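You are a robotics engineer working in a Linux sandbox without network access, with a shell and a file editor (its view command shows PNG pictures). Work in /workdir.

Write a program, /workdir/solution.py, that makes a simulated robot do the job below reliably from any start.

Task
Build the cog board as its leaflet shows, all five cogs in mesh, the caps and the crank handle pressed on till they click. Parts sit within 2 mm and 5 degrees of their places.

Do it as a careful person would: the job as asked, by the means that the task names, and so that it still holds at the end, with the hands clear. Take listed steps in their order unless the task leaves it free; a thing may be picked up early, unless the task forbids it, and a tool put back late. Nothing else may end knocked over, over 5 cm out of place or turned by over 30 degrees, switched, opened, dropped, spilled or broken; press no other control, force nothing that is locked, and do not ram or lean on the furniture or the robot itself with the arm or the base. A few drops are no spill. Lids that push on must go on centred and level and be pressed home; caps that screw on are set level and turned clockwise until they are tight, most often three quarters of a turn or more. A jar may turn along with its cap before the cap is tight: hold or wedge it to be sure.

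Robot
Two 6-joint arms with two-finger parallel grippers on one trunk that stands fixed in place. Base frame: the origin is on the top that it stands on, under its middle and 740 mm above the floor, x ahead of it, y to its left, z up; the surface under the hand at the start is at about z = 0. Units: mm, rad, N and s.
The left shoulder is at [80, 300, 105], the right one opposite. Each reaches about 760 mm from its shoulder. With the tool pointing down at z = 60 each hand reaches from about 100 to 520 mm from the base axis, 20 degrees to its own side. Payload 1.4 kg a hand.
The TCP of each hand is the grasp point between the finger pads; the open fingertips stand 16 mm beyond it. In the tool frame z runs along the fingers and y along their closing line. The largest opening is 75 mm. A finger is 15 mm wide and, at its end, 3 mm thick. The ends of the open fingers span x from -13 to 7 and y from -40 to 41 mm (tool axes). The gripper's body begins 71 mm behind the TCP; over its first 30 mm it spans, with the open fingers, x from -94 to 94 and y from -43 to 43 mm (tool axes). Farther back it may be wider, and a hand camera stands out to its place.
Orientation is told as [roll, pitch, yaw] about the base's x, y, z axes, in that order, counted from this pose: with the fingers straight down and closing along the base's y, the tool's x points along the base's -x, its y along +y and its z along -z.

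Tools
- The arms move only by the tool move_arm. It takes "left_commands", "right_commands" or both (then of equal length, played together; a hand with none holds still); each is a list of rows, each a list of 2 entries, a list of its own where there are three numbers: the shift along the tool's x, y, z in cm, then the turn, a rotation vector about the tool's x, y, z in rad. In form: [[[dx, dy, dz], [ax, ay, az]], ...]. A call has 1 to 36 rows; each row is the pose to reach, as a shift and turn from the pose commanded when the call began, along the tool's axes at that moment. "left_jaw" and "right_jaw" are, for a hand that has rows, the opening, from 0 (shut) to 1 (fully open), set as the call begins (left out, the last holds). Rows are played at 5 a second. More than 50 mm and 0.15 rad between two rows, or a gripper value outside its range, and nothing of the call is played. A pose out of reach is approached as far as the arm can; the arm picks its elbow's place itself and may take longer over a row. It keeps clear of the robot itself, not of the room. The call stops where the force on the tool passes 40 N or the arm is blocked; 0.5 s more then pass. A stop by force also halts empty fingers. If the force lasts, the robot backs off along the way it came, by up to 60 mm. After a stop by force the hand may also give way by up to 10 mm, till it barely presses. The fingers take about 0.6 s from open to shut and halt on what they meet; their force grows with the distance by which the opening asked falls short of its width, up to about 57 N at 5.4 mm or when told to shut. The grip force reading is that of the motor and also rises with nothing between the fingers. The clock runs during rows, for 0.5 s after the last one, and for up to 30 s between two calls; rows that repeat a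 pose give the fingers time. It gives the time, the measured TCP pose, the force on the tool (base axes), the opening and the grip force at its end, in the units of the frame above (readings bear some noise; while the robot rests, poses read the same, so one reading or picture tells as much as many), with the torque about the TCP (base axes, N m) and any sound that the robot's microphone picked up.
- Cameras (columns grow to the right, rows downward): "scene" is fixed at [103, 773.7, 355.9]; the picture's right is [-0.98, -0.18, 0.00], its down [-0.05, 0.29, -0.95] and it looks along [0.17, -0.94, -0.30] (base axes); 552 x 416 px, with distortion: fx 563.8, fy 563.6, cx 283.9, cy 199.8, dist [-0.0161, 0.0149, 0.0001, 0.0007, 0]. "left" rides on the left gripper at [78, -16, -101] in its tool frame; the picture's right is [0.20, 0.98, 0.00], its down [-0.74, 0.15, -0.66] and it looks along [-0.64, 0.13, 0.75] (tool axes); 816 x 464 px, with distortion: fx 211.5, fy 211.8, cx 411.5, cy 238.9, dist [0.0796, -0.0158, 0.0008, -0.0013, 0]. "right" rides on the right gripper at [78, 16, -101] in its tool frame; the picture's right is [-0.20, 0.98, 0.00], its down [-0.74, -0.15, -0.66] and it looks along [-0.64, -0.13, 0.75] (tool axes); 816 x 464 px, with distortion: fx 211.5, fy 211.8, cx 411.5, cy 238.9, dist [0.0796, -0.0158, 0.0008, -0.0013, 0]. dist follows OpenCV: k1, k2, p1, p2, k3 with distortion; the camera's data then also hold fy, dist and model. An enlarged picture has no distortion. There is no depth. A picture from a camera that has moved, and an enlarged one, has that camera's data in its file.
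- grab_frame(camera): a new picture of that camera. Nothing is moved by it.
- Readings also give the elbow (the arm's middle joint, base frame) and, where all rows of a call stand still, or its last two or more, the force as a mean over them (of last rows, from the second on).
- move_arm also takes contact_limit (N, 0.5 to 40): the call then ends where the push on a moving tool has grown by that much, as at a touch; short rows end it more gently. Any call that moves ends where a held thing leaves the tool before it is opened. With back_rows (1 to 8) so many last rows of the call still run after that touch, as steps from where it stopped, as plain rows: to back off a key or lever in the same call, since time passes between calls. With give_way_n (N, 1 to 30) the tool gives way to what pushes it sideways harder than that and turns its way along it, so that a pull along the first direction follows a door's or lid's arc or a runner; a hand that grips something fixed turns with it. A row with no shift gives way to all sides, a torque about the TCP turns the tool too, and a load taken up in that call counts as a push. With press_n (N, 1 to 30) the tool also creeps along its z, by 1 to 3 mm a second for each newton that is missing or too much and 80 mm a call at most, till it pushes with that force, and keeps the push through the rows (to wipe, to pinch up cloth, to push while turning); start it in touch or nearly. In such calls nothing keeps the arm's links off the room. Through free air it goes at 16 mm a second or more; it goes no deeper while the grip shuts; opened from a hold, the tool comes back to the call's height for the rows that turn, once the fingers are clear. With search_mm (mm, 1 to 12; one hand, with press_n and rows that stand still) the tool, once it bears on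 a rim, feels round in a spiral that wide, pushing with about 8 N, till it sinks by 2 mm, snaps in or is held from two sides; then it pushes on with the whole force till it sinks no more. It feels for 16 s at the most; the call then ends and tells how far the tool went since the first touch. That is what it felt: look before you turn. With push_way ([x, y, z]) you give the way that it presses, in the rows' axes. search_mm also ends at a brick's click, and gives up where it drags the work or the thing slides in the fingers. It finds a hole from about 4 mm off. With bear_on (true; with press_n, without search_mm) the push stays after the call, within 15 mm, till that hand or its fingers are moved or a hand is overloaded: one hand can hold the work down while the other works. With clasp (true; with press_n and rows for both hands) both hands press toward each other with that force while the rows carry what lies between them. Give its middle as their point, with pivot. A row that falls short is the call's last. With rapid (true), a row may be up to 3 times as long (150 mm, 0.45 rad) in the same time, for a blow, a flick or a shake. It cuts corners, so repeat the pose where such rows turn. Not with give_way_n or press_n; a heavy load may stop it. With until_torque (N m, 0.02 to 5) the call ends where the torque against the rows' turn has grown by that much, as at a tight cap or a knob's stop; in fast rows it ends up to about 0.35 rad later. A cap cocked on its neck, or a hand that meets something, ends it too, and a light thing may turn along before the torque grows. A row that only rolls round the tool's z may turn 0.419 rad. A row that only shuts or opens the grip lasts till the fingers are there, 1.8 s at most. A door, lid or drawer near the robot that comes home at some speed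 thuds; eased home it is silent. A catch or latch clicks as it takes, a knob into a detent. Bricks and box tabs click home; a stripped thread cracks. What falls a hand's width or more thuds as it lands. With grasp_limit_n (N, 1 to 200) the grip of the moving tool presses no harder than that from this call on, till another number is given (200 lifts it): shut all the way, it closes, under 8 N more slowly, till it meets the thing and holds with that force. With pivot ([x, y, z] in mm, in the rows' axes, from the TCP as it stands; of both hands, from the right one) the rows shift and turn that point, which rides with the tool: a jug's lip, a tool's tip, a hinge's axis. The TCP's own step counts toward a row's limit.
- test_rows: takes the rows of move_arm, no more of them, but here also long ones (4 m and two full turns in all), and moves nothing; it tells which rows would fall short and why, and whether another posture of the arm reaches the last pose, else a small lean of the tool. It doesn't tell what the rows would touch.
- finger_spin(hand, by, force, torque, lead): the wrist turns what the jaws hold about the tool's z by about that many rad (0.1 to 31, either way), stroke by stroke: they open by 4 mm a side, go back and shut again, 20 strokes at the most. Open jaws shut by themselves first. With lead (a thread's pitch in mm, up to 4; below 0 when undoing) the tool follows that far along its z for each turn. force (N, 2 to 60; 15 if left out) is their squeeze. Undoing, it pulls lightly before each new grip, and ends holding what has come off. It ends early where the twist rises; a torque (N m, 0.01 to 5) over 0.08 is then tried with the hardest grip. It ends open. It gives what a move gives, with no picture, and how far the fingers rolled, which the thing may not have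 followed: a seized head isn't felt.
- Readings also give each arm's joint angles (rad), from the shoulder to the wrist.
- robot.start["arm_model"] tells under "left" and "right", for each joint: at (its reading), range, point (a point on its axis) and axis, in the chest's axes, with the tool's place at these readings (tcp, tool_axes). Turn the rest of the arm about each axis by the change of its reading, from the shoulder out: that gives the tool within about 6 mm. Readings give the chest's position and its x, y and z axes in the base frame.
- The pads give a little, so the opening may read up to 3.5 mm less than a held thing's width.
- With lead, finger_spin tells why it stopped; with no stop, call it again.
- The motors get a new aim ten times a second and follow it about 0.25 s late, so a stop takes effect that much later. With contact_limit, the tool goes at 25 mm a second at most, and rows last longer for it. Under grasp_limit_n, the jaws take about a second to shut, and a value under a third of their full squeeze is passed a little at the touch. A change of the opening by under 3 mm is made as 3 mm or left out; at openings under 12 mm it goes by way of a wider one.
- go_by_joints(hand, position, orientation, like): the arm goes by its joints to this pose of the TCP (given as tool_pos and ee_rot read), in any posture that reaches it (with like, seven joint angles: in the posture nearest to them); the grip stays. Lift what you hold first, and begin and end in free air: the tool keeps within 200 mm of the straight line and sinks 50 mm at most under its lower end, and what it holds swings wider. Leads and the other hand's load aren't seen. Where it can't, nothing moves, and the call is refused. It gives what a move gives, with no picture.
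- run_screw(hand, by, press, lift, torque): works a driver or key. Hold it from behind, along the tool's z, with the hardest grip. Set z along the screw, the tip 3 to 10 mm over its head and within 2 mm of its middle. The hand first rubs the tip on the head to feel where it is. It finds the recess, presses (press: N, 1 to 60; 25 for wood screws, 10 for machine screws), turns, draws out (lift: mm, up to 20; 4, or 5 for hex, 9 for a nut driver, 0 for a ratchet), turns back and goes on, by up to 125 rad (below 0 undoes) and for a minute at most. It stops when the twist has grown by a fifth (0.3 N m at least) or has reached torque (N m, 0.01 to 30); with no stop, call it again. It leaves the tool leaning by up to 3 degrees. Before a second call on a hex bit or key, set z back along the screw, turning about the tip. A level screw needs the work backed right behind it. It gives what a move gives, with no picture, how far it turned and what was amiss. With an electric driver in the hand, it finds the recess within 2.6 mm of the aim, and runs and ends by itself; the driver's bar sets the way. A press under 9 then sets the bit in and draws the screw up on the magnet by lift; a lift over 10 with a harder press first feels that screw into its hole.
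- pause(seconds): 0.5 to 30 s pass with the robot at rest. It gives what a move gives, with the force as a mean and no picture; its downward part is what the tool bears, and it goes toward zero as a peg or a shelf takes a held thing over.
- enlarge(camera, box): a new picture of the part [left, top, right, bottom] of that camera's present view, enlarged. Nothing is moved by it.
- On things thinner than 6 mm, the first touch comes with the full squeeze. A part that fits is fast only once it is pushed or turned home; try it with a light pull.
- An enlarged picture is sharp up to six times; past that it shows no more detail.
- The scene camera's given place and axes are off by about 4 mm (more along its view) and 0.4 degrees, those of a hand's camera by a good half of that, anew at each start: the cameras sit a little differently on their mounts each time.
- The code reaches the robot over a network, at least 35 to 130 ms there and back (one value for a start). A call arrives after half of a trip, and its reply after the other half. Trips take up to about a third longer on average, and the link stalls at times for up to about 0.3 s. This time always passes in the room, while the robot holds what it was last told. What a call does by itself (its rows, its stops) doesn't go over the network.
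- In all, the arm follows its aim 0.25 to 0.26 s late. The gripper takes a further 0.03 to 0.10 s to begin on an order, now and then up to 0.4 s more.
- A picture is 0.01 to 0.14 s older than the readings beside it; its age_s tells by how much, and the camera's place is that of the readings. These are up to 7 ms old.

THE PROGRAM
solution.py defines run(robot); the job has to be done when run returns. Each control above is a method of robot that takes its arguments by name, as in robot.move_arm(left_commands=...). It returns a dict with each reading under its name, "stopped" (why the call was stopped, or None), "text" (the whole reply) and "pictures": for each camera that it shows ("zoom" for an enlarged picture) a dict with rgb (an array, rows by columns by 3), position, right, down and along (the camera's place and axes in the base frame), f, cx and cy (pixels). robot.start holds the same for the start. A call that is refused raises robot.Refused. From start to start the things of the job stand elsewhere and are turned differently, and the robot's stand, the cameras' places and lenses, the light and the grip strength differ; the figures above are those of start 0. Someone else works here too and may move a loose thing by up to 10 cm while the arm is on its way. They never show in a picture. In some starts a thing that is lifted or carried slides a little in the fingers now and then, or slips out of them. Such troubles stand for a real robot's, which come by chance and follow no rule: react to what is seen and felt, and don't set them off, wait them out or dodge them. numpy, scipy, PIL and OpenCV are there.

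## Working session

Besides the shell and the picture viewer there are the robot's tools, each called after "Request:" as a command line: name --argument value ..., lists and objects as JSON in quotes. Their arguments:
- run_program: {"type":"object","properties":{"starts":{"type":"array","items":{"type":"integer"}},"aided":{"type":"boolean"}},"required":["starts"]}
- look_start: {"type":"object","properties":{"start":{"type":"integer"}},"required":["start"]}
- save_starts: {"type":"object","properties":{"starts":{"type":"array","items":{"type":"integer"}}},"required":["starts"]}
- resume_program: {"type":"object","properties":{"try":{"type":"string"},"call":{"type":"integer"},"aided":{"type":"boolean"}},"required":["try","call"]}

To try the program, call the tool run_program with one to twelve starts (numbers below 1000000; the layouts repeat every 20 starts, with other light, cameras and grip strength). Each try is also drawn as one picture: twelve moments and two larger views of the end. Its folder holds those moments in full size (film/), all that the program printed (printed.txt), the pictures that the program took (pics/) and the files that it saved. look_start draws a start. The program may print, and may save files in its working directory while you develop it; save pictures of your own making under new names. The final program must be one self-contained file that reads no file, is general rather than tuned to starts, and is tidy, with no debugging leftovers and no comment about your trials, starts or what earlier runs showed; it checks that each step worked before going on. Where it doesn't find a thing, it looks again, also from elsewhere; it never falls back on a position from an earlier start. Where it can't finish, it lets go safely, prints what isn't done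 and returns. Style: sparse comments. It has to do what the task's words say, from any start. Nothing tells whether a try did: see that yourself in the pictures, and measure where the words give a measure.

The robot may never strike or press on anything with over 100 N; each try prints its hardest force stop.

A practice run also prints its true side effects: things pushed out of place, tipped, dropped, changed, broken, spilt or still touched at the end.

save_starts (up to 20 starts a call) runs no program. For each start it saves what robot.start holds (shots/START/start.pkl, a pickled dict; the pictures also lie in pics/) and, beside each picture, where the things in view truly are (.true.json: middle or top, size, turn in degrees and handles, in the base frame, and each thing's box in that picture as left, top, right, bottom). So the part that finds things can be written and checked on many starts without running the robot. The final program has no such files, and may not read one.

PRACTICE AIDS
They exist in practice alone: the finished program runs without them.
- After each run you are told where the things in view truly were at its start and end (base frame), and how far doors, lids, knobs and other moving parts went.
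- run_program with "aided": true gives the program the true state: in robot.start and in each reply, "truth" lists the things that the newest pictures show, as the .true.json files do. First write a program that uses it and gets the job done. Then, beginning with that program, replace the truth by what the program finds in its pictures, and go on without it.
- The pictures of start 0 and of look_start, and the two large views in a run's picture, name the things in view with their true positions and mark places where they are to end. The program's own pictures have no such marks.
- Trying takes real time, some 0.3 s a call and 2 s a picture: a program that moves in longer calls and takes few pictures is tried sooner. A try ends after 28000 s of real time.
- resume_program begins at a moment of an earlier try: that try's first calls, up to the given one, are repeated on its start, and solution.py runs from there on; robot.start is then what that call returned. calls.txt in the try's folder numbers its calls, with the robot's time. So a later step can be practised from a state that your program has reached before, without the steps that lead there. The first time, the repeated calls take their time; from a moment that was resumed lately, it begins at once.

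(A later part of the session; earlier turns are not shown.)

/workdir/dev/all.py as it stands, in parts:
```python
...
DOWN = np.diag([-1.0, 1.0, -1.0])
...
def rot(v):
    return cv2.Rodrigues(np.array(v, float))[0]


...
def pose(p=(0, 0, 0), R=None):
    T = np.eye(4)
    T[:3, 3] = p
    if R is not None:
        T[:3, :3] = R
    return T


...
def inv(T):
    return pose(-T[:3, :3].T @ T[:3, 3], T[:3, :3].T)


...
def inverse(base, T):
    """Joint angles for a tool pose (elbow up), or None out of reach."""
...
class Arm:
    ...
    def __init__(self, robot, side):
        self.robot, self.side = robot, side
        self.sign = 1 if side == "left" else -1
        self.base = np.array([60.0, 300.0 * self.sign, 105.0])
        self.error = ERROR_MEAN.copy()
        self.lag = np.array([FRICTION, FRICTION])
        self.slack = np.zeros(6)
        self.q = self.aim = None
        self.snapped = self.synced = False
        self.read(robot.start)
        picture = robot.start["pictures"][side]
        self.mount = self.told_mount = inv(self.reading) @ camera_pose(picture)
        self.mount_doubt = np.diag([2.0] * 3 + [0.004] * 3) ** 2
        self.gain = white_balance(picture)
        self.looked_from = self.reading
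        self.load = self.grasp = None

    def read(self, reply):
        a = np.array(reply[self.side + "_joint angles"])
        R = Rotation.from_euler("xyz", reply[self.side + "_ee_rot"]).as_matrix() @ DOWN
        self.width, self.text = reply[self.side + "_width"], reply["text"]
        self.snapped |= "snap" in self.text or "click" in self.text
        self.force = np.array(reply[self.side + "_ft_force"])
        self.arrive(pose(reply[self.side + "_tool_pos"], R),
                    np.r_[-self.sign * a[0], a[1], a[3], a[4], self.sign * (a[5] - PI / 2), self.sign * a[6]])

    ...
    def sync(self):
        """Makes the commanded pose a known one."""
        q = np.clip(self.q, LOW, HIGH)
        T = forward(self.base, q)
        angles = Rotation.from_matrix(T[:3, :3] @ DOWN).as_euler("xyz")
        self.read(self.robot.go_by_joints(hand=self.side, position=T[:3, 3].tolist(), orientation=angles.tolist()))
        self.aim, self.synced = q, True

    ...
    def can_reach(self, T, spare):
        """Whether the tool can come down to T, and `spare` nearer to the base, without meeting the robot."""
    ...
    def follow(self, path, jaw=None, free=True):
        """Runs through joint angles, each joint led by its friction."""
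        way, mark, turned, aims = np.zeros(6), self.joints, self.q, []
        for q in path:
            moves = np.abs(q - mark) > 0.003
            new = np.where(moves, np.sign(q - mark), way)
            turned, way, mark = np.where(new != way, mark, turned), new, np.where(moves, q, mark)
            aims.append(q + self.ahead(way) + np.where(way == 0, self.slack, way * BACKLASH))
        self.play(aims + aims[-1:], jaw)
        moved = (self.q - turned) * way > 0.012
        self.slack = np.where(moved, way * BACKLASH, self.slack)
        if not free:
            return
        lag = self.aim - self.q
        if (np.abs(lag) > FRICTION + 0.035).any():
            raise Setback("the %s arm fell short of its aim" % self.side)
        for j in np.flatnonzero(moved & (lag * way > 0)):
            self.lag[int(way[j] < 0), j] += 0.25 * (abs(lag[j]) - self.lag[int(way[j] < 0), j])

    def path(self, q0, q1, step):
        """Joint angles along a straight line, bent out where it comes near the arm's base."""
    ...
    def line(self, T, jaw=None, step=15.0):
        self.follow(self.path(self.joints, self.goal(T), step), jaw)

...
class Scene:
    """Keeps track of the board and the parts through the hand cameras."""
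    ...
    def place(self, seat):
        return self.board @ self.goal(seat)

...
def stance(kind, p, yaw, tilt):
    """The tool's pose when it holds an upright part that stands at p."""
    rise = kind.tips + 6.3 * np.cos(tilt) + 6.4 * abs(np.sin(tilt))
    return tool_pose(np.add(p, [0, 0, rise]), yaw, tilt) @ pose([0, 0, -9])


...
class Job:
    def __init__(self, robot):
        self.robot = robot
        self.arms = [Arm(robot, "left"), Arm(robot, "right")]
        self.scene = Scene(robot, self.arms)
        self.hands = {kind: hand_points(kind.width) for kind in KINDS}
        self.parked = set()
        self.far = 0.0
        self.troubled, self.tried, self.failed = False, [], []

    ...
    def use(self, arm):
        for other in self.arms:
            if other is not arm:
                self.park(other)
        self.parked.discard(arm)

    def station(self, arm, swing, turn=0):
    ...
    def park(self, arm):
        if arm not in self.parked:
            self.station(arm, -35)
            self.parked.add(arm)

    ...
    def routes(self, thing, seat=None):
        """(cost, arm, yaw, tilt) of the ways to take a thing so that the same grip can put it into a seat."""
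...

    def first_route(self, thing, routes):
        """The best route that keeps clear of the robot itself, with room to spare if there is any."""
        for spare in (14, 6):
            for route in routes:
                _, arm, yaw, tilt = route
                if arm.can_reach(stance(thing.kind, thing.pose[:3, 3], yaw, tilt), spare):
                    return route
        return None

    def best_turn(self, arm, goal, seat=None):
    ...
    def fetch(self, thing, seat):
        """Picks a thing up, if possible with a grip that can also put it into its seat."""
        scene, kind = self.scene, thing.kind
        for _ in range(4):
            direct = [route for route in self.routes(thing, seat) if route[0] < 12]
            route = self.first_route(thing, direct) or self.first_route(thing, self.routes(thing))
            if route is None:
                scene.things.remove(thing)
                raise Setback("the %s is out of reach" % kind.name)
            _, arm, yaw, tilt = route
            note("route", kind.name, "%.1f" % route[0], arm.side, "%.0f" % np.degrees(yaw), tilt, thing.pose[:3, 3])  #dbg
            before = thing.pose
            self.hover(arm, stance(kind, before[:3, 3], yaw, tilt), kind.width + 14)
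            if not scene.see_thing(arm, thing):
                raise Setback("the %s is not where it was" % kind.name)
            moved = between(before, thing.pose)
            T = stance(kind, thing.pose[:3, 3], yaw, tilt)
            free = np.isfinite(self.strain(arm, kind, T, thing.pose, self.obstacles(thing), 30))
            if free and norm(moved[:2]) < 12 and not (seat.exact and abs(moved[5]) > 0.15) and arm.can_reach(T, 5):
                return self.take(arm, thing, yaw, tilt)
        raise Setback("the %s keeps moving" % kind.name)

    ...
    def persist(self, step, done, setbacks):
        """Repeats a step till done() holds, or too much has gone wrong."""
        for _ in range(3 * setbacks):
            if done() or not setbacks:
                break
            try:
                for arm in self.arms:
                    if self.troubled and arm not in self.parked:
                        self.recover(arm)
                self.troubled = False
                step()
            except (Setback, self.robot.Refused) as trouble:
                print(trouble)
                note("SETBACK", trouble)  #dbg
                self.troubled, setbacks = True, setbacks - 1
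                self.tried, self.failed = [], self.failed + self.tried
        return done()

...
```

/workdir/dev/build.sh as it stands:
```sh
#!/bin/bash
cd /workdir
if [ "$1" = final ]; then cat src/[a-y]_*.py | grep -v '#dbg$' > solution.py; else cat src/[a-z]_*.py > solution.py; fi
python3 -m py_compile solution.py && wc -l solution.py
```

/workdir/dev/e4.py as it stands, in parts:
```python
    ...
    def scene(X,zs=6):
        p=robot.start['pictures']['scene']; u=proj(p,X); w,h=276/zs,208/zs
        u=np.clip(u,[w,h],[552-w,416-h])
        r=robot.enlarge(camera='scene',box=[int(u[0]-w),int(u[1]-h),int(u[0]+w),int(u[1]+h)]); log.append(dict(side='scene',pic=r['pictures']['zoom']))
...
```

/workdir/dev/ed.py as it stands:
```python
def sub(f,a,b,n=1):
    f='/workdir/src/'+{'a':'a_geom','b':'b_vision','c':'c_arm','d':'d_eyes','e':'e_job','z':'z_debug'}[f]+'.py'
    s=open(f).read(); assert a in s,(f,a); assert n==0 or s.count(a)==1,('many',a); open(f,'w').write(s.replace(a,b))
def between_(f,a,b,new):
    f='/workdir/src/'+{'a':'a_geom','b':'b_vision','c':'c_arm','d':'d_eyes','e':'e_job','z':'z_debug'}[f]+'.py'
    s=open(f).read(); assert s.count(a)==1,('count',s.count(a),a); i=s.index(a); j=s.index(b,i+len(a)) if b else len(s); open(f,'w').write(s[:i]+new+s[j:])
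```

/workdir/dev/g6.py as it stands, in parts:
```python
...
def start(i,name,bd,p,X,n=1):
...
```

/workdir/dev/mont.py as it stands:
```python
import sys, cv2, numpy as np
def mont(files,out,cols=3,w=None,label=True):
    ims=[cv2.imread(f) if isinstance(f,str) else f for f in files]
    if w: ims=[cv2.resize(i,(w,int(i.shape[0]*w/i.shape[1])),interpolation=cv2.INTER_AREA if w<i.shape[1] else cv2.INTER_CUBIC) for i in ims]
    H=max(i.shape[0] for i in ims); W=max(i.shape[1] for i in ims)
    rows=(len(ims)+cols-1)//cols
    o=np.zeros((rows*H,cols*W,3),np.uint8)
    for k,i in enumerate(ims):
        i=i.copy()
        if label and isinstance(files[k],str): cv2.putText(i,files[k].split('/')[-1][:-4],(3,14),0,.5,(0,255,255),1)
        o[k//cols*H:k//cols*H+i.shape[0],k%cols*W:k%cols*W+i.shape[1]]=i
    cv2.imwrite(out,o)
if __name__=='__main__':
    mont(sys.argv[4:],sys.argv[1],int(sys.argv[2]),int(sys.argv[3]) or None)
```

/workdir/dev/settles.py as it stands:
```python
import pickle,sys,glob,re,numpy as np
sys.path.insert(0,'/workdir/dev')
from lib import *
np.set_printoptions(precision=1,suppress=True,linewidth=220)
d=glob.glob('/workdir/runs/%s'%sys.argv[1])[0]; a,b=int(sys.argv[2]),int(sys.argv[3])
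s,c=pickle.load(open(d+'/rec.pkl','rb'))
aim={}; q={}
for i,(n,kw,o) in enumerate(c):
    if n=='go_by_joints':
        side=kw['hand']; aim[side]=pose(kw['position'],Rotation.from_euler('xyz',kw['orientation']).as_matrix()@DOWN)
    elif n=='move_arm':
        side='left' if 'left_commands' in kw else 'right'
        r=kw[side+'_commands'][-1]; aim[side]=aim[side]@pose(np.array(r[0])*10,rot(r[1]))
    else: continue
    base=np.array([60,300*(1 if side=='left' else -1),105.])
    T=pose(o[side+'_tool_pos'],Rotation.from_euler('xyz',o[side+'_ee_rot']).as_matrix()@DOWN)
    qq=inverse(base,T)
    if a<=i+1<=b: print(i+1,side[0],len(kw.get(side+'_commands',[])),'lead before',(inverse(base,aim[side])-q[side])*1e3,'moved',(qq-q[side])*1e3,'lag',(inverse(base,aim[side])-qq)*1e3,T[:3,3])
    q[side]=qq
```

```bash
cd /workdir && cat > dev/lags.py <<'E'
import pickle,sys,glob,re,numpy as np
sys.path.insert(0,'/workdir/dev')
from lib import *
def series(d):
    s,c=pickle.load(open(d+'/rec.pkl','rb'))
    aim={}; q={}; out={'left':[],'right':[]}
    for i,(n,kw,o) in enumerate(c):
        rows=None
        if n=='go_by_joints':
            side=kw['hand']; aim[side]=pose(kw['position'],Rotation.from_euler('xyz',kw['orientation']).as_matrix()@DOWN)
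        elif n=='move_arm':
            side='left' if 'left_commands' in kw else 'right'
            if side not in aim: continue
            rows=[aim[side]@pose(np.array(r[0])*10,rot(r[1])) for r in kw[side+'_commands']]; aim[side]=rows[-1]
        else: continue
        base=np.array([60,300*(1 if side=='left' else -1),105.])
        T=pose(o[side+'_tool_pos'],Rotation.from_euler('xyz',o[side+'_ee_rot']).as_matrix()@DOWN)
        qq=inverse(base,T)
        if rows is not None and not o['stopped'] and qq is not None and q.get(side) is not None:
            A=[inverse(base,r) for r in rows]
            if all(a is not None for a in A): out[side].append(dict(n=i+1,q0=q[side],q=qq,aims=np.array(A),F=np.array(o[side+'_ft_force']),jaw=kw.get(side+'_jaw'),w=o[side+'_width'],t=o['time_s']))
        if o['stopped']: aim[side]=T
        q[side]=qq
    return out
if __name__=='__main__':
    D={d.split('/')[-1]:series(d) for d in sorted(glob.glob('/workdir/runs/01[6-8]_*'))}
    pickle.dump(D,open('/tmp/lags.pkl','wb'))
E
python3 dev/lags.py; python3 -c "import matplotlib; print(matplotlib.__version__)"
```

```text
Traceback (most recent call last):
  File "<string>", line 1, in <module>
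    import matplotlib; print(matplotlib.__version__)
    ^^^^^^^^^^^^^^^^^
ModuleNotFoundError: No module named 'matplotlib'
```

```bash
cd /workdir && cat > /tmp/p.py <<'E'
import pickle,numpy as np,cv2,sys
D=pickle.load(open('/tmp/lags.pkl','rb'))
rng=[(-1.5,1.5),(-1,1.3),(0.5,2.8),(0,1.6),(-.8,.8),(-2.1,2.1)]
rows=[]
for name in sys.argv[1:]:
  for side in ('left','right'):
    tiles=[]
    for j in range(6):
        im=np.full((170,260,3),255,np.uint8); cv2.line(im,(0,85),(260,85),(0,0,0))
        for y in(-40,-20,20,40): cv2.line(im,(0,85-int(y*1.8)),(260,85-int(y*1.8)),(200,200,200))
        for e in D[name][side]:
            if abs(e['F'][2])>3.5 and len(e['aims'])<=4: continue
            A=np.r_[[e['q0']],e['aims']][:,j]; m=e['q'][j]-e['q0'][j]
            if len(A)>5: 
                d=np.diff(A); m=d[-3] if abs(d[-3])>.01 else 0
            if abs(m)<0.004: continue
            lag=(A[-1]-e['q'][j])*1e3
            x=int((e['q'][j]-rng[j][0])/(rng[j][1]-rng[j][0])*260)
            c=((0,0,255) if m>0 else (255,0,0)) if len(A)>2 else ((0,160,255) if m>0 else (200,200,0))
            cv2.circle(im,(x,int(85-lag*1.8)),2,c,-1)
        cv2.putText(im,'%s %s j%d'%(name[4:],side[0],j),(3,12),0,.4,(0,0,0)); im[:,-1]=0; im[-1]=0
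        tiles.append(im)
    rows.append(np.hstack(tiles))
cv2.imwrite('/tmp/p.png',np.vstack(rows))
E
python3 /tmp/p.py 018_start13 018_start14 017_start1 018_start39
```

```text
(no output)
```

View /tmp/p.png

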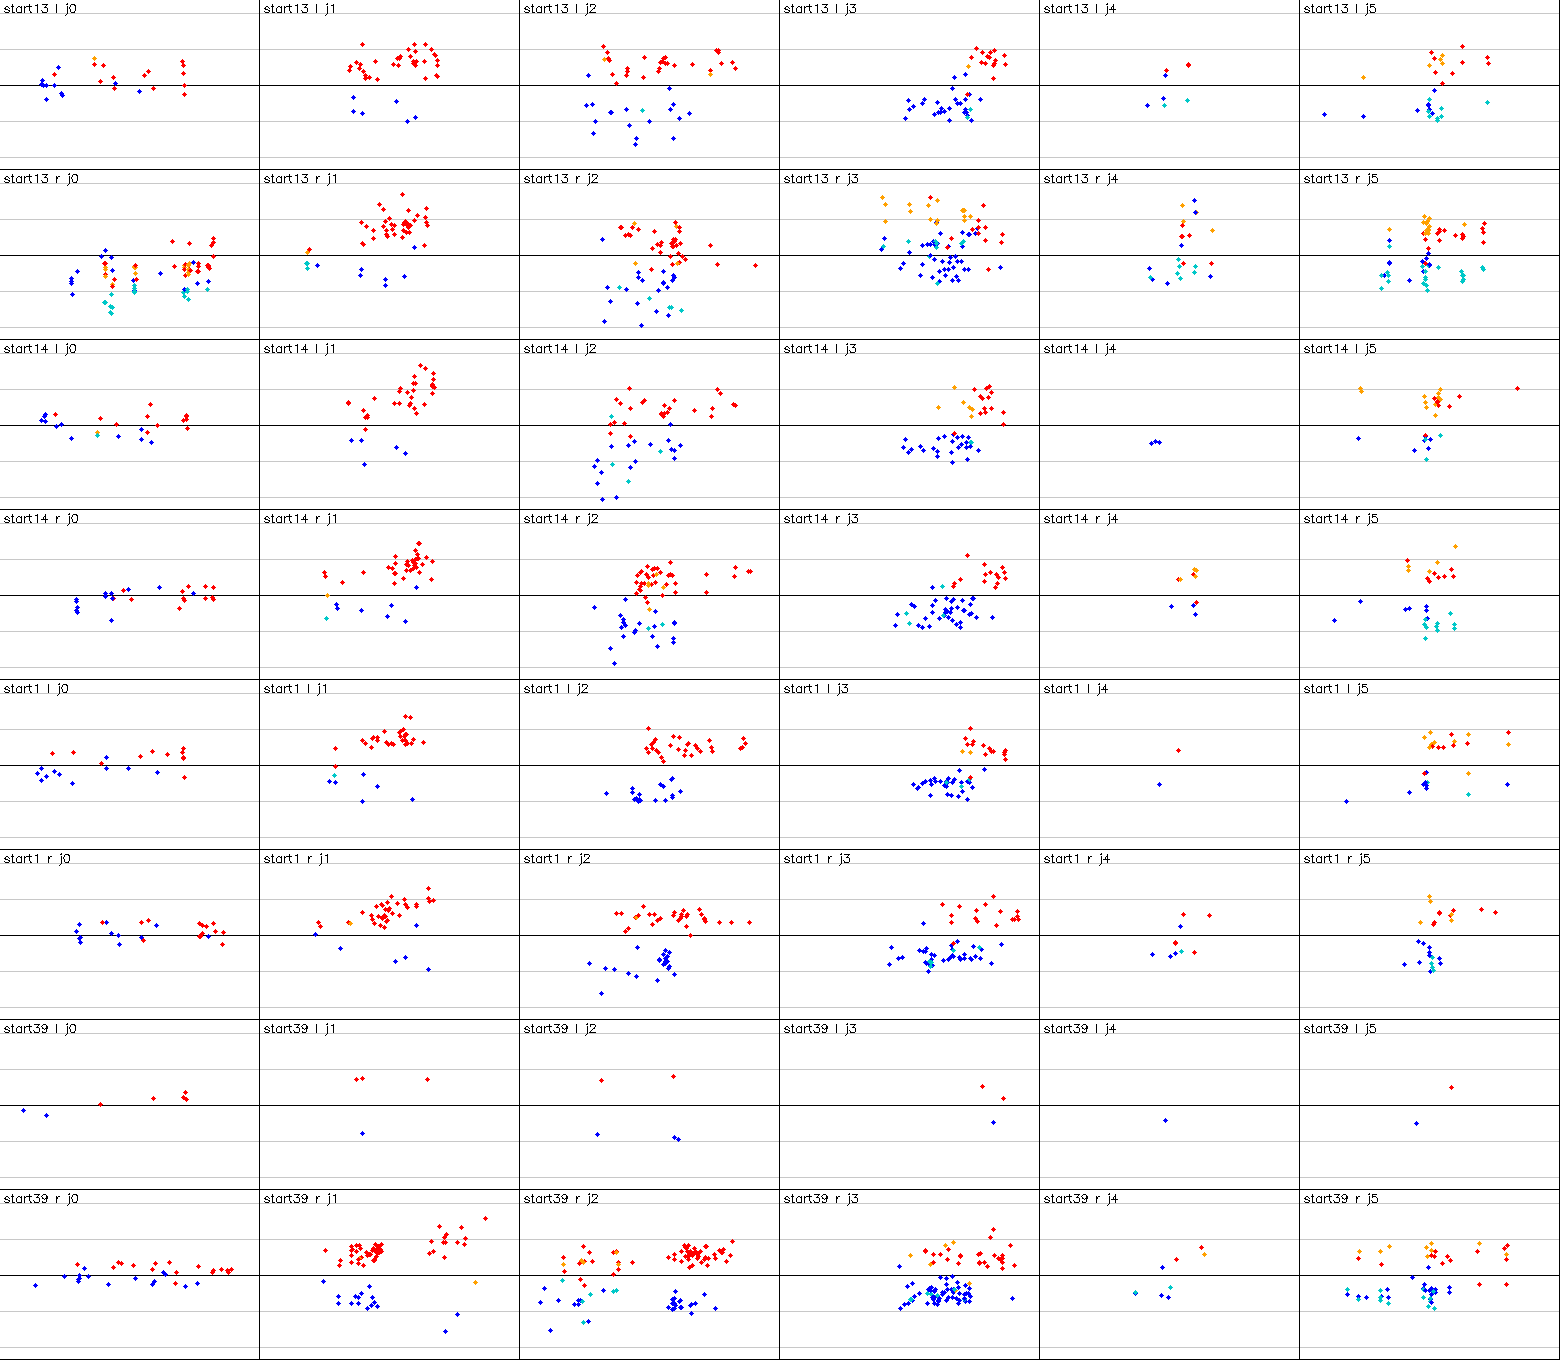

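```bash
cd /workdir && python3 - <<'E'
s=open('dev/lags.py').read()
s=s.replace("        if o['stopped']: aim[side]=T\n","        if o['stopped']:\n            for k in aim: aim[k]=pose(o[k+'_tool_pos'],Rotation.from_euler('xyz',o[k+'_ee_rot']).as_matrix()@DOWN)\n")
open('dev/lags.py','w').write(s)
E
python3 dev/lags.py; python3 /tmp/p.py 018_start13; python3 - <<'E'
import pickle
s,c=pickle.load(open('/workdir/runs/018_start13/rec.pkl','rb'))
for i in range(49,56): print(i+1,c[i][0],c[i][2].get('right_tool_pos'),c[i][2].get('right_ee_rot'),c[i][2].get('left_tool_pos'))
print(c[51][2]['text'])
E
```

```text
50 move_arm [231.3, -423.1, 140.1] [0.058, -0.024, -0.691] [273.3, 251.2, 35.1]
51 move_arm [231.4, -423.1, 140.1] [0.058, -0.024, -0.691] [273.3, 250.9, 35.1]
52 move_arm [231.4, -423.1, 140.3] [0.058, -0.024, -0.691] [272.5, 252.9, 101.1]
53 move_arm [231.8, -422.9, 140.3] [0.059, -0.024, -0.689] [272.3, 252.6, 100.9]
54 move_arm [231.8, -422.9, 140.3] [0.059, -0.024, -0.689] [272.3, 252.4, 100.9]
55 move_arm [231.8, -422.9, 140.3] [0.059, -0.024, -0.689] [272.0, 252.2, 114.9]
56 go_by_joints [231.8, -422.9, 140.3] [0.059, -0.024, -0.689] [271.5, 252.4, 114.9]
time_s: 72.0
left_tool_pos: [272.5, 252.9, 101.1]
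left_ee_rot: [0.007, 0.003, -1.475]
left_ft_force: [0.0, 0.0, -1.6]
left_moment: [0.01, -0.03, 0.01]
left_width: 0.0
left_grasp_force: 38.3
left_joint angles: [0.401, -0.141, 0.0, 2.053, 1.227, 1.576, -1.073]
left_elbow: [44.2, 306.9, 365.8]
right_tool_pos: [231.4, -423.1, 140.3]
right_ee_rot: [0.058, -0.024, -0.691]
right_ft_force: [-0.4, 0.1, -0.2]
right_moment: [0.01, -0.03, 0.01]
right_width: 75.0
right_grasp_force: 0.0
right_joint angles: [-0.672, -0.087, 0.0, 1.845, 1.358, 1.513, 0.019]
right_elbow: [57.9, -298.1, 367.8]
left joints allow a turn about the tool's z of: [0.873, -3.491]
chest position: [-0.0, -0.2, 105.1]
chest axes: [[1.0, 0.0, 0.0], [0.0, 1.0, 0.0], [0.0, 0.0, 1.0]]
stopped in row 5 (left hand): the held thing left the tool; the commanded pose is now the measured one
```

View /tmp/p.png

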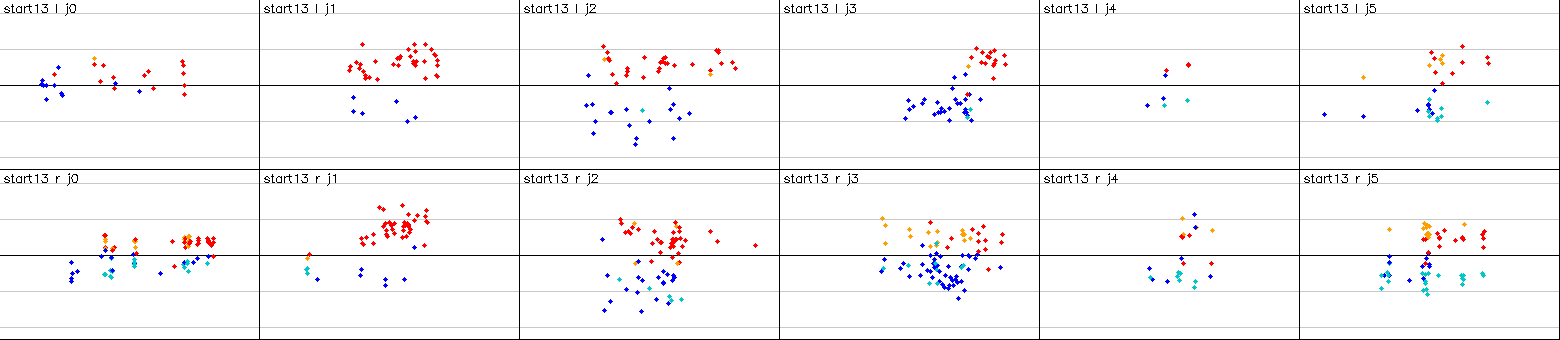

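```bash
cd /workdir && sed -n '/===== blue cog/,/===== green/p' runs/018_start14/log.txt | cut -c1-170; python3 dev/settles.py 017_start4 271 271; python3 dev/settles.py 017_start1 256 266
```

```text
[106 127s] ===== blue cog
[106 127s] route blue cog 1.7 left 345 0.15 [404.9 243.9   2. ]
[110 136s] measure blue cog 0.98 [577] [403.99 244.     3.15] lean 0.1 [0.03 0.07 0.15]
[112 138s] measure blue cog 0.99 [468] [403.17 244.04   3.57] lean 0.2 [0.03 0.03 0.12]
[115 141s] grip blue cog 20.60 [ 2.05 -0.09 30.12]
[118 146s] load blue cog 0.98 [295] surprise 0.3 [ 0.07  0.15  0.25 -0.03  0.05  0.16] [0.03 0.05 0.14]
[118 146s] board left True [491  26  47] [491  26  49] doubt 1.8 surprise 2.8 [0.06 0.05 0.07]
[118 146s] measure yellow cog 0.95 [215] [309.38   7.07  20.89] lean 0.2 [0.16 0.2  0.4 ]
[118 146s] seat yellow cog [ 0.98  0.01 -0.1 ] lean 0.2 turn -0.0
[118 146s] miss [-7.08 -3.74 23.71]
[121 148s] load blue cog 0.98 [346] surprise 0.2 [ 0.06 -0.01 -0.05  0.04  0.02  0.02] [0.03 0.04 0.13]
[121 148s] board left True [529  33 131] [535  35 134] doubt 1.1 surprise 3.9 [0.04 0.04 0.06]
[121 148s] measure yellow cog 0.94 [217] [309.16   6.62  20.96] lean 0.3 [0.15 0.15 0.34]
[121 148s] seat yellow cog [ 1.06 -0.1  -0.03] lean 0.3 turn 0.0
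[121 148s] miss [-0.36  0.97 -5.68]
[121 148s] settled [ -8.22 -11.86  60.81] peg [ -8.43 -11.76]
[122 149s] dipped 2.9 [-0.5  0.3  0.4]
[123 151s] dipped 0.3 [-0.2  0.5  0.4]
[123 151s] engaged [-10.19  -8.62  51.84]
[124 152s] lower 42.8 0.00 [-9.61 -9.53 39.7 ] lean 0.4 [ 2.8 -2.8  1. ]
[125 154s] lower 30.7 0.00 [-9.32 -9.84 30.78] lean 0.1 [ 2.5 -2.6  0.5]
[126 155s] lower 21.8 0.00 [-9.35 -9.61 20.92] lean 0.1 [ 0.1 -0.4  0.1]
[131 159s] board left True [571  31 217] [572  32 222] doubt 2.0 surprise 1.3 [0.04 0.04 0.06]
[131 159s] measure blue cog 0.97 [537] [280.1  -42.55  20.88] lean 0.1 [0.03 0.07 0.18]
[131 159s] seat blue cog [ 0.15 -0.26 -0.13] lean 0.1 turn -0.1
[131 159s] ===== green cog
271 r 15 lead before [ -711.2   905.6 -1080.1   344.2   -76.5  -535.4] moved [ -715.3   869.9 -1025.9   309.8   -63.5  -521.5] lag [  4.1  35.7 -54.2  34.4 -13.  -13.9] [ 433.  -474.6  111.2]
257 l 1 lead before [-0.3  6.2 -9.1 16.9 -0.3  0.7] moved [ 0.5 -0.7  0.9  2.8  0.1 -0.5] lag [ -0.7   6.9 -10.   14.1  -0.4   1.2] [232.1   6.8  87.4]
258 l 1 lead before [ -0.   -0.    0.  -11.9   0.    0. ] moved [ 0.5  0.6 -0.7  2.2  0.  -0.5] lag [ -0.5  -0.6   0.7 -14.   -0.    0.5] [232.1   7.2  87.4]
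259 l 1 lead before [ -0.   -0.    0.  -17.9   0.    0. ] moved [ 0.6 -0.   0.1 -8.1 -0.6 -0.5] lag [-0.6  0.  -0.1 -9.9  0.6  0.5] [233.2   5.6  87.4]
260 l 4 lead before [-0.  55.1  0.   0.   0.   0. ] moved [-0.3 28.2 -1.1  1.  -0.3 -0. ] lag [ 0.3 26.9  1.1 -1.   0.3  0. ] [232.8   6.   78.6]
261 l 4 lead before [-0.  34.7  0.   0.   0.   0. ] moved [-0.   1.  -0.9  0.9  0.1  0. ] lag [ 0.  33.7  0.9 -0.9 -0.1 -0. ] [232.8   6.   78.5]
262 l 4 lead before [-0.  39.7  0.   0.  -0.   0. ] moved [ 2.3 -0.1  0.2 -0.1  1.  -0.3] lag [-2.3 39.9 -0.2  0.1 -1.   0.3] [233.6   6.5  78.5]
263 l 4 lead before [-0.  45.7  0.   0.  -0.   0. ] moved [ 0.4  6.2 -7.6  7.4 -0.7 -0.4] lag [-0.4 39.6  7.6 -7.4  0.7  0.4] [233.7   6.4  78.4]
264 l 3 lead before [  0.5  26.2  28.4 -34.   -1.5  -0.4] moved [-0.5 -1.6  1.7 -2.1  1.   0.6] lag [  1.1  27.8  26.7 -31.8  -2.4  -1. ] [233.7   6.3  78.5]
265 l 3 lead before [-0.  24.1 18.4 -2.9  1.8 -0.6] moved [-2.2 -0.  -0.4  1.3  1.1  0.2] lag [ 2.2 24.1 18.8 -4.2  0.7 -0.8] [233.1   6.2  78.6]
266 l 3 lead before [-0.  40.2 30.6 -5.1  2.8 -1. ] moved [ 0.1 -0.1  1.7 -1.6 -0.  -0.1] lag [-0.1 40.3 28.9 -3.4  2.8 -0.9] [233.1   6.3  78.2]
```

```bash
cd /workdir && cat > /tmp/e.py <<'E'
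import sys; sys.path.insert(0,'/workdir/dev')
from ed import *
sub('c','''        self.q = self.aim = None
''','''        self.q = self.aim = self.mate = None
''')
sub('c','''        self.force = np.array(reply[self.side + "_ft_force"])
''','''        self.force = np.array(reply[self.side + "_ft_force"])  #dbg
        if reply.get("stopped"):
            self.synced = self.mate.synced = False
''')
sub('c','FRICTION + 0.035','FRICTION + 0.045')
sub('e','''        self.scene = Scene(robot, self.arms)
''','''        self.arms[0].mate, self.arms[1].mate = self.arms[::-1]
        self.scene = Scene(robot, self.arms)
''')
sub('e','''        for other in self.arms:
            if other is not arm:
                self.park(other)
        self.parked.discard(arm)
''','''        self.park(arm.mate)
        self.parked.discard(arm)
        if not arm.synced:
            arm.sync()
''')
sub('e','''    def first_route(self, thing, routes):
        """The best route that keeps clear of the robot itself, with room to spare if there is any."""
        for spare in (14, 6):
            for route in routes:
                _, arm, yaw, tilt = route
                if arm.can_reach(stance(thing.kind, thing.pose[:3, 3], yaw, tilt), spare):
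                    return route
        return None
''','''    def first_route(self, thing, routes, goal=None):
        """The best route that keeps clear of the robot itself, with room to spare if there is any."""
        for spare in (14, 8):
            for route in routes:
                _, arm, yaw, tilt = route
                T = stance(thing.kind, thing.pose[:3, 3], yaw, tilt)
                if arm.can_reach(T, spare) and (goal is None or arm.can_reach(goal @ inv(thing.pose) @ T, spare + 4)):
                    return route
        return None
''')
sub('e','''            route = self.first_route(thing, direct) or self.first_route(thing, self.routes(thing))
''','''            route = (seat.exact and self.first_route(thing, direct[:30], scene.place(seat))
                     or self.first_route(thing, direct) or self.first_route(thing, self.routes(thing)))
''')
sub('e','except (Setback, self.robot.Refused) as trouble:','except (Setback, self.robot.Refused, np.linalg.LinAlgError) as trouble:')
E
python3 /tmp/e.py && dev/build.sh; grep -n "\.force" src/*.py | grep -v '#dbg'; python3 - <<'E'
import pickle
s=pickle.load(open('/workdir/shots/0/start.pkl','rb')) if __import__('os').path.exists('/workdir/shots/0/start.pkl') else None
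print(s and s.get('stopped','nokey'))
E
```

```text
1744 solution.py
None
```

Request:
run_program --starts '[33,48,53,61,62,63,64,65,66,67,69,70]'

```text
start 33: the program ran to its end; ended at 672 s after 379 calls; force stops 0; side effects: none; picture: runs/019_start33/film.png
truly, at the start (base frame, mm): cog board middle [290.0, -30.0, 29.0], turned -90.0 degrees; red cog middle [275.0, 250.0, 17.0], turned 142.0 degrees; yellow cog middle [188.0, -309.0, 13.0], turned -108.0 degrees; blue cog middle [405.0, 245.0, 17.0], turned 68.0 degrees; green cog middle [271.0, -352.0, 17.0], turned -80.0 degrees; orange cog middle [356.0, -272.0, 17.0], turned -6.0 degrees; white peg cap middle [250.0, 337.0, 13.0], turned -90.0 degrees; white peg cap middle [310.0, 337.0, 13.0], turned -90.0 degrees; white peg cap middle [370.0, 337.0, 13.0], turned -90.0 degrees; white peg cap middle [356.0, -362.0, 13.0], turned -90.0 degrees; white peg cap middle [439.0, -268.0, 13.0], turned -90.0 degrees; purple crank handle middle [439.0, -358.0, 27.0], turned -90.0 degrees; big cog tray middle [340.0, 275.0, 6.0], turned -90.0 degrees; small cog tray middle [351.0, -312.0, 6.0], turned -90.0 degrees; cog board leaflet middle [599.0, 82.0, 133.0], turned -92.0 degrees
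truly, at the end (base frame, mm): cog board middle [290.0, -30.0, 29.0], turned -90.0 degrees; red cog middle [281.0, 61.0, 34.0], turned -90.0 degrees; yellow cog middle [310.0, 7.0, 34.0], turned 17.0 degrees; blue cog middle [282.0, -41.0, 34.0], turned 20.0 degrees; green cog middle [314.0, -93.0, 34.0], turned -6.0 degrees; orange cog middle [286.0, -141.0, 34.0], turned 10.0 degrees; white peg cap middle [282.0, -41.0, 57.0], turned -163.0 degrees; white peg cap middle [281.0, 61.0, 57.0], turned -149.0 degrees; white peg cap middle [310.0, 7.0, 57.0], turned -140.0 degrees; white peg cap middle [286.0, -142.0, 57.0], turned -92.0 degrees; white peg cap middle [314.0, -93.0, 57.0], turned -51.0 degrees; purple crank handle middle [281.0, 34.0, 56.0], turned -1.0 degrees; small cog tray middle [351.0, -312.0, 6.0], turned -90.0 degrees; big cog tray middle [340.0, 275.0, 6.0], turned -90.0 degrees
the green cog is not between the fingers
The cog board is built.
calls 379 cpu 199

start 48: the program ran to its end; ended at 606 s after 381 calls; force stops 0; side effects: none; picture: runs/019_start48/film.png
truly, at the start (base frame, mm): cog board middle [240.0, 70.0, 29.0], turned -90.0 degrees; red cog middle [225.0, 350.0, 17.0], turned 142.0 degrees; yellow cog middle [221.0, -192.0, 17.0], turned -160.0 degrees; blue cog middle [355.0, 345.0, 17.0], turned 68.0 degrees; green cog middle [217.0, -282.0, 17.0], turned -86.0 degrees; orange cog middle [310.0, -211.0, 17.0], turned -12.0 degrees; white peg cap middle [200.0, 437.0, 13.0], turned -90.0 degrees; white peg cap middle [260.0, 437.0, 13.0], turned -90.0 degrees; white peg cap middle [320.0, 437.0, 13.0], turned -90.0 degrees; white peg cap middle [301.0, -301.0, 13.0], turned -96.0 degrees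; white peg cap middle [393.0, -215.0, 13.0], turned -96.0 degrees; purple crank handle middle [384.0, -304.0, 27.0], turned -96.0 degrees; small cog tray middle [301.0, -251.0, 6.0], turned -96.0 degrees; big cog tray middle [290.0, 375.0, 6.0], turned -90.0 degrees; cog board leaflet middle [540.0, 172.0, 133.0], turned -91.0 degrees
truly, at the end (base frame, mm): cog board middle [240.0, 70.0, 29.0], turned -90.0 degrees; red cog middle [231.0, 161.0, 34.0], turned -90.0 degrees; yellow cog middle [259.0, 107.0, 34.0], turned -72.0 degrees; blue cog middle [232.0, 58.0, 34.0], turned -5.0 degrees; green cog middle [264.0, 7.0, 34.0], turned 29.0 degrees; orange cog middle [237.0, -42.0, 34.0], turned 40.0 degrees; white peg cap middle [231.0, 161.0, 57.0], turned -179.0 degrees; white peg cap middle [260.0, 107.0, 57.0], turned -170.0 degrees; white peg cap middle [232.0, 59.0, 57.0], turned -179.0 degrees; white peg cap middle [236.0, -42.0, 57.0], turned -51.0 degrees; purple crank handle middle [231.0, 134.0, 56.0], turned -23.0 degrees; big cog tray middle [290.0, 375.0, 6.0], turned -90.0 degrees; small cog tray middle [301.0, -251.0, 6.0], turned -96.0 degrees; cog board leaflet middle [540.0, 172.0, 133.0], turned -91.0 degrees
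the left arm fell short of its aim
The cog board is built.
calls 381 cpu 195

start 53: the simulator could not run this start; take another

start 61: the simulator could not run this start; take another

start 62: the program ran to its end; ended at 643 s after 358 calls; force stops 0; side effects: none; picture: runs/019_start62/film.png
truly, at the start (base frame, mm): cog board middle [290.0, -130.0, 29.0], turned -90.0 degrees; red cog middle [275.0, 150.0, 17.0], turned 142.0 degrees; yellow cog middle [259.0, -473.0, 17.0], turned 162.0 degrees; blue cog middle [405.0, 145.0, 17.0], turned 68.0 degrees; green cog middle [149.0, -405.0, 13.0], turned 4.0 degrees; orange cog middle [353.0, -406.0, 17.0], turned -1.0 degrees; white peg cap middle [250.0, 237.0, 13.0], turned -90.0 degrees; white peg cap middle [310.0, 237.0, 13.0], turned -90.0 degrees; white peg cap middle [370.0, 237.0, 13.0], turned -90.0 degrees; white peg cap middle [360.0, -496.0, 13.0], turned -85.0 degrees; white peg cap middle [435.0, -395.0, 13.0], turned -85.0 degrees; purple crank handle middle [443.0, -484.0, 27.0], turned -85.0 degrees; big cog tray middle [340.0, 175.0, 6.0], turned -90.0 degrees; small cog tray middle [351.0, -447.0, 6.0], turned -85.0 degrees; cog board leaflet middle [595.0, 16.0, 133.0], turned -93.0 degrees
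truly, at the end (base frame, mm): cog board middle [290.0, -130.0, 29.0], turned -90.0 degrees; red cog middle [281.0, -39.0, 34.0], turned -91.0 degrees; yellow cog middle [309.0, -93.0, 34.0], turned -28.0 degrees; blue cog middle [281.0, -141.0, 34.0], turned 46.0 degrees; green cog middle [314.0, -193.0, 34.0], turned 29.0 degrees; orange cog middle [286.0, -242.0, 34.0], turned 41.0 degrees; white peg cap middle [310.0, -93.0, 57.0], turned -146.0 degrees; white peg cap middle [281.0, -39.0, 57.0], turned -131.0 degrees; white peg cap middle [282.0, -141.0, 57.0], turned -141.0 degrees; white peg cap middle [286.0, -242.0, 57.0], turned -44.0 degrees; white peg cap middle [314.0, -193.0, 57.0], turned 27.0 degrees; purple crank handle middle [280.0, -66.0, 56.0], turned 94.0 degrees; small cog tray middle [351.0, -447.0, 6.0], turned -85.0 degrees; big cog tray middle [340.0, 175.0, 6.0], turned -90.0 degrees
truly, parts that move: posting box door turns from 0 (shut) to 110 (open) degrees: 0 at the start, 0 to 0 on the way, 0 at the end
The cog board is built.
calls 358 cpu 191

start 63: the program ran to its end; ended at 708 s after 415 calls; force stops 0; side effects: none; picture: runs/019_start63/film.png
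truly, at the start (base frame, mm): cog board middle [290.0, 120.0, 29.0], turned -90.0 degrees; red cog middle [275.0, 400.0, 17.0], turned 142.0 degrees; yellow cog middle [254.0, -150.0, 17.0], turned -151.0 degrees; blue cog middle [405.0, 395.0, 17.0], turned 68.0 degrees; green cog middle [274.0, -258.0, 17.0], turned -155.0 degrees; orange cog middle [344.0, -155.0, 17.0], turned -3.0 degrees; white peg cap middle [250.0, 487.0, 13.0], turned -90.0 degrees; white peg cap middle [310.0, 487.0, 13.0], turned -90.0 degrees; white peg cap middle [370.0, 487.0, 13.0], turned -90.0 degrees; white peg cap middle [348.0, -245.0, 13.0], turned -87.0 degrees; white peg cap middle [427.0, -146.0, 13.0], turned -87.0 degrees; purple crank handle middle [431.0, -236.0, 27.0], turned -87.0 degrees; small cog tray middle [341.0, -195.0, 6.0], turned -87.0 degrees; big cog tray middle [340.0, 425.0, 6.0], turned -90.0 degrees; cog board leaflet middle [598.0, 232.0, 133.0], turned -90.0 degrees
truly, at the end (base frame, mm): cog board middle [205.0, 133.0, 29.0], turned -89.0 degrees; red cog middle [193.0, 223.0, 34.0], turned -90.0 degrees; yellow cog middle [224.0, 170.0, 34.0], turned -159.0 degrees; blue cog middle [197.0, 122.0, 34.0], turned 19.0 degrees; green cog middle [230.0, 70.0, 34.0], turned -79.0 degrees; orange cog middle [203.0, 21.0, 34.0], turned 46.0 degrees; white peg cap middle [197.0, 121.0, 57.0], turned 169.0 degrees; white peg cap middle [224.0, 170.0, 57.0], turned -160.0 degrees; white peg cap middle [194.0, 223.0, 57.0], turned -150.0 degrees; white peg cap middle [230.0, 70.0, 57.0], turned -36.0 degrees; white peg cap middle [203.0, 21.0, 57.0], turned -27.0 degrees; purple crank handle middle [193.0, 197.0, 56.0], turned 31.0 degrees; big cog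 tray middle [340.0, 425.0, 6.0], turned -90.0 degrees; small cog tray middle [341.0, -195.0, 6.0], turned -87.0 degrees; cog board leaflet middle [598.0, 232.0, 133.0], turned -90.0 degrees
the left arm fell short of its aim
the cap is not where it was
The cog board is built.
calls 415 cpu 206

start 64: the program ran to its end; ended at 568 s after 338 calls; force stops 0; side effects: none; picture: runs/019_start64/film.png
truly, at the start (base frame, mm): cog board middle [290.0, -230.0, 29.0], turned -90.0 degrees; red cog middle [275.0, 50.0, 17.0], turned 142.0 degrees; yellow cog middle [276.0, -598.0, 17.0], turned 129.0 degrees; blue cog middle [405.0, 45.0, 17.0], turned 68.0 degrees; green cog middle [109.0, -505.0, 13.0], turned 62.0 degrees; orange cog middle [353.0, -494.0, 17.0], turned 4.0 degrees; white peg cap middle [250.0, 137.0, 13.0], turned -90.0 degrees; white peg cap middle [310.0, 137.0, 13.0], turned -90.0 degrees; white peg cap middle [370.0, 137.0, 13.0], turned -90.0 degrees; white peg cap middle [368.0, -583.0, 13.0], turned -80.0 degrees; white peg cap middle [434.0, -476.0, 13.0], turned -80.0 degrees; purple crank handle middle [449.0, -564.0, 27.0], turned -80.0 degrees; small cog tray middle [355.0, -535.0, 6.0], turned -80.0 degrees; big cog tray middle [340.0, 75.0, 6.0], turned -90.0 degrees
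truly, at the end (base frame, mm): cog board middle [290.0, -230.0, 29.0], turned -90.0 degrees; red cog middle [281.0, -140.0, 34.0], turned -91.0 degrees; yellow cog middle [309.0, -193.0, 34.0], turned -73.0 degrees; blue cog middle [281.0, -242.0, 34.0], turned 45.0 degrees; green cog middle [314.0, -293.0, 34.0], turned 104.0 degrees; orange cog middle [287.0, -342.0, 34.0], turned 9.0 degrees; white peg cap middle [282.0, -241.0, 57.0], turned -139.0 degrees; white peg cap middle [281.0, -139.0, 57.0], turned -110.0 degrees; white peg cap middle [310.0, -193.0, 57.0], turned -132.0 degrees; white peg cap middle [286.0, -342.0, 57.0], turned -40.0 degrees; white peg cap middle [314.0, -293.0, 57.0], turned -11.0 degrees; purple crank handle middle [281.0, -166.0, 56.0], turned 67.0 degrees; small cog tray middle [355.0, -535.0, 6.0], turned -80.0 degrees; big cog tray middle [340.0, 75.0, 6.0], turned -90.0 degrees
The cog board is built.
calls 338 cpu 208

start 65: the program ran to its end; ended at 636 s after 366 calls; force stops 0; side effects: none; picture: runs/019_start65/film.png
truly, at the start (base frame, mm): cog board middle [290.0, -130.0, 29.0], turned -90.0 degrees; red cog middle [275.0, 150.0, 17.0], turned 142.0 degrees; blue cog middle [405.0, 145.0, 17.0], turned 68.0 degrees; green cog middle [184.0, -518.0, 13.0], turned -26.0 degrees; orange cog middle [360.0, -409.0, 17.0], turned -9.0 degrees; white peg cap middle [250.0, 237.0, 13.0], turned -90.0 degrees; white peg cap middle [310.0, 237.0, 13.0], turned -90.0 degrees; white peg cap middle [370.0, 237.0, 13.0], turned -90.0 degrees; white peg cap middle [356.0, -499.0, 13.0], turned -93.0 degrees; white peg cap middle [443.0, -408.0, 13.0], turned -93.0 degrees; purple crank handle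 middle [439.0, -498.0, 27.0], turned -93.0 degrees; big cog tray middle [340.0, 175.0, 6.0], turned -90.0 degrees; small cog tray middle [353.0, -449.0, 6.0], turned -93.0 degrees; cog board leaflet middle [588.0, -14.0, 133.0], turned -90.0 degrees
truly, at the end (base frame, mm): cog board middle [290.0, -130.0, 29.0], turned -90.0 degrees; red cog middle [281.0, -39.0, 34.0], turned -90.0 degrees; yellow cog middle [310.0, -93.0, 34.0], turned -75.0 degrees; blue cog middle [282.0, -142.0, 34.0], turned 47.0 degrees; green cog middle [314.0, -193.0, 34.0], turned -8.0 degrees; orange cog middle [286.0, -241.0, 34.0], turned 11.0 degrees; white peg cap middle [281.0, -39.0, 57.0], turned -133.0 degrees; white peg cap middle [282.0, -141.0, 57.0], turned -139.0 degrees; white peg cap middle [310.0, -93.0, 57.0], turned -128.0 degrees; white peg cap middle [286.0, -242.0, 57.0], turned -56.0 degrees; white peg cap middle [314.0, -193.0, 57.0], turned 19.0 degrees; purple crank handle middle [281.0, -66.0, 56.0], turned 66.0 degrees; small cog tray middle [353.0, -449.0, 6.0], turned -93.0 degrees; big cog tray middle [340.0, 175.0, 6.0], turned -90.0 degrees
The cog board is built.
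calls 366 cpu 190

start 66: the simulator could not run this start; take another

start 67: the program ran to its end; ended at 685 s after 396 calls; force stops 0; side effects: none; picture: runs/019_start67/film.png
truly, at the start (base frame, mm): cog board middle [290.0, -130.0, 29.0], turned -90.0 degrees; red cog middle [275.0, 150.0, 17.0], turned 142.0 degrees; yellow cog middle [127.0, -482.0, 13.0], turned 49.0 degrees; blue cog middle [405.0, 145.0, 17.0], turned 68.0 degrees; green cog middle [275.0, -488.0, 17.0], turned -81.0 degrees; orange cog middle [362.0, -410.0, 17.0], turned -7.0 degrees; white peg cap middle [250.0, 237.0, 13.0], turned -90.0 degrees; white peg cap middle [310.0, 237.0, 13.0], turned -90.0 degrees; white peg cap middle [370.0, 237.0, 13.0], turned -90.0 degrees; white peg cap middle [360.0, -500.0, 13.0], turned -91.0 degrees; white peg cap middle [445.0, -406.0, 13.0], turned -91.0 degrees; purple crank handle middle [443.0, -496.0, 27.0], turned -91.0 degrees; big cog tray middle [340.0, 175.0, 6.0], turned -90.0 degrees; small cog tray middle [356.0, -450.0, 6.0], turned -91.0 degrees; cog board leaflet middle [603.0, 17.0, 133.0], turned -88.0 degrees
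truly, at the end (base frame, mm): cog board middle [290.0, -130.0, 29.0], turned -90.0 degrees; red cog middle [281.0, -39.0, 34.0], turned -91.0 degrees; yellow cog middle [309.0, -93.0, 34.0], turned -117.0 degrees; blue cog middle [282.0, -141.0, 34.0], turned 46.0 degrees; green cog middle [314.0, -193.0, 34.0], turned -77.0 degrees; orange cog middle [286.0, -242.0, 34.0], turned 9.0 degrees; white peg cap middle [282.0, -141.0, 57.0], turned -149.0 degrees; white peg cap middle [281.0, -39.0, 57.0], turned -132.0 degrees; white peg cap middle [310.0, -93.0, 57.0], turned -127.0 degrees; white peg cap middle [286.0, -242.0, 57.0], turned -84.0 degrees; white peg cap middle [314.0, -193.0, 57.0], turned 20.0 degrees; purple crank handle middle [280.0, -66.0, 56.0], turned 87.0 degrees; small cog tray middle [356.0, -450.0, 6.0], turned -91.0 degrees; big cog tray middle [340.0, 175.0, 6.0], turned -90.0 degrees
the cap is not between the fingers
The cog board is built.
calls 396 cpu 202

start 69: the program ran to its end; ended at 599 s after 356 calls; force stops 0; side effects: none; picture: runs/019_start69/film.png
truly, at the start (base frame, mm): cog board middle [290.0, -30.0, 29.0], turned -90.0 degrees; red cog middle [275.0, 250.0, 17.0], turned 142.0 degrees; yellow cog middle [155.0, -332.0, 13.0], turned 143.0 degrees; blue cog middle [405.0, 245.0, 17.0], turned 68.0 degrees; green cog middle [270.0, -376.0, 17.0], turned -81.0 degrees; orange cog middle [357.0, -298.0, 17.0], turned -7.0 degrees; white peg cap middle [250.0, 337.0, 13.0], turned -90.0 degrees; white peg cap middle [310.0, 337.0, 13.0], turned -90.0 degrees; white peg cap middle [370.0, 337.0, 13.0], turned -90.0 degrees; white peg cap middle [355.0, -388.0, 13.0], turned -91.0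 degrees; white peg cap middle [440.0, -295.0, 13.0], turned -91.0 degrees; purple crank handle middle [438.0, -385.0, 27.0], turned -91.0 degrees; big cog tray middle [340.0, 275.0, 6.0], turned -90.0 degrees; small cog tray middle [351.0, -338.0, 6.0], turned -91.0 degrees; cog board leaflet middle [605.0, 135.0, 133.0], turned -90.0 degrees
truly, at the end (base frame, mm): cog board middle [290.0, -30.0, 29.0], turned -90.0 degrees; red cog middle [281.0, 61.0, 34.0], turned -91.0 degrees; yellow cog middle [309.0, 8.0, 34.0], turned -28.0 degrees; blue cog middle [282.0, -42.0, 34.0], turned 20.0 degrees; green cog middle [314.0, -94.0, 34.0], turned 29.0 degrees; orange cog middle [285.0, -142.0, 34.0], turned 40.0 degrees; white peg cap middle [310.0, 7.0, 57.0], turned -161.0 degrees; white peg cap middle [282.0, -41.0, 57.0], turned -158.0 degrees; white peg cap middle [281.0, 61.0, 57.0], turned -141.0 degrees; white peg cap middle [286.0, -142.0, 57.0], turned -38.0 degrees; purple crank handle middle [280.0, 35.0, 56.0], turned -7.0 degrees; small cog tray middle [351.0, -338.0, 6.0], turned -91.0 degrees; big cog tray middle [340.0, 275.0, 6.0], turned -90.0 degrees
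The cog board is built.
calls 356 cpu 187

start 70: the program ran to its end; ended at 636 s after 384 calls; force stops 0; side effects: none; picture: runs/019_start70/film.png
truly, at the start (base frame, mm): cog board middle [290.0, 20.0, 29.0], turned -90.0 degrees; red cog middle [275.0, 300.0, 17.0], turned 142.0 degrees; blue cog middle [405.0, 295.0, 17.0], turned 68.0 degrees; green cog middle [254.0, -288.0, 17.0], turned 85.0 degrees; orange cog middle [355.0, -265.0, 17.0], turned -6.0 degrees; white peg cap middle [250.0, 387.0, 13.0], turned -90.0 degrees; white peg cap middle [310.0, 387.0, 13.0], turned -90.0 degrees; white peg cap middle [370.0, 387.0, 13.0], turned -90.0 degrees; white peg cap middle [355.0, -355.0, 13.0], turned -90.0 degrees; white peg cap middle [438.0, -260.0, 13.0], turned -90.0 degrees; purple crank handle middle [438.0, -350.0, 27.0], turned -90.0 degrees; big cog tray middle [340.0, 325.0, 6.0], turned -90.0 degrees; small cog tray middle [350.0, -305.0, 6.0], turned -90.0 degrees; cog board leaflet middle [588.0, 153.0, 133.0], turned -91.0 degrees
truly, at the end (base frame, mm): cog board middle [290.0, 20.0, 29.0], turned -90.0 degrees; red cog middle [281.0, 110.0, 34.0], turned -90.0 degrees; yellow cog middle [309.0, 57.0, 34.0], turned -164.0 degrees; blue cog middle [282.0, 8.0, 34.0], turned 21.0 degrees; green cog middle [315.0, -43.0, 34.0], turned 170.0 degrees; orange cog middle [287.0, -92.0, 34.0], turned 42.0 degrees; white peg cap middle [282.0, 9.0, 57.0], turned -171.0 degrees; white peg cap middle [281.0, 111.0, 57.0], turned -140.0 degrees; white peg cap middle [310.0, 57.0, 57.0], turned -149.0 degrees; white peg cap middle [286.0, -92.0, 57.0], turned -27.0 degrees; white peg cap middle [314.0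, -43.0, 57.0], turned -39.0 degrees; purple crank handle middle [281.0, 84.0, 56.0], turned -11.0 degrees; big cog tray middle [340.0, 325.0, 6.0], turned -90.0 degrees; small cog tray middle [350.0, -305.0, 6.0], turned -90.0 degrees; cog board leaflet middle [588.0, 153.0, 133.0], turned -91.0 degrees
The cog board is built.
calls 384 cpu 208
```

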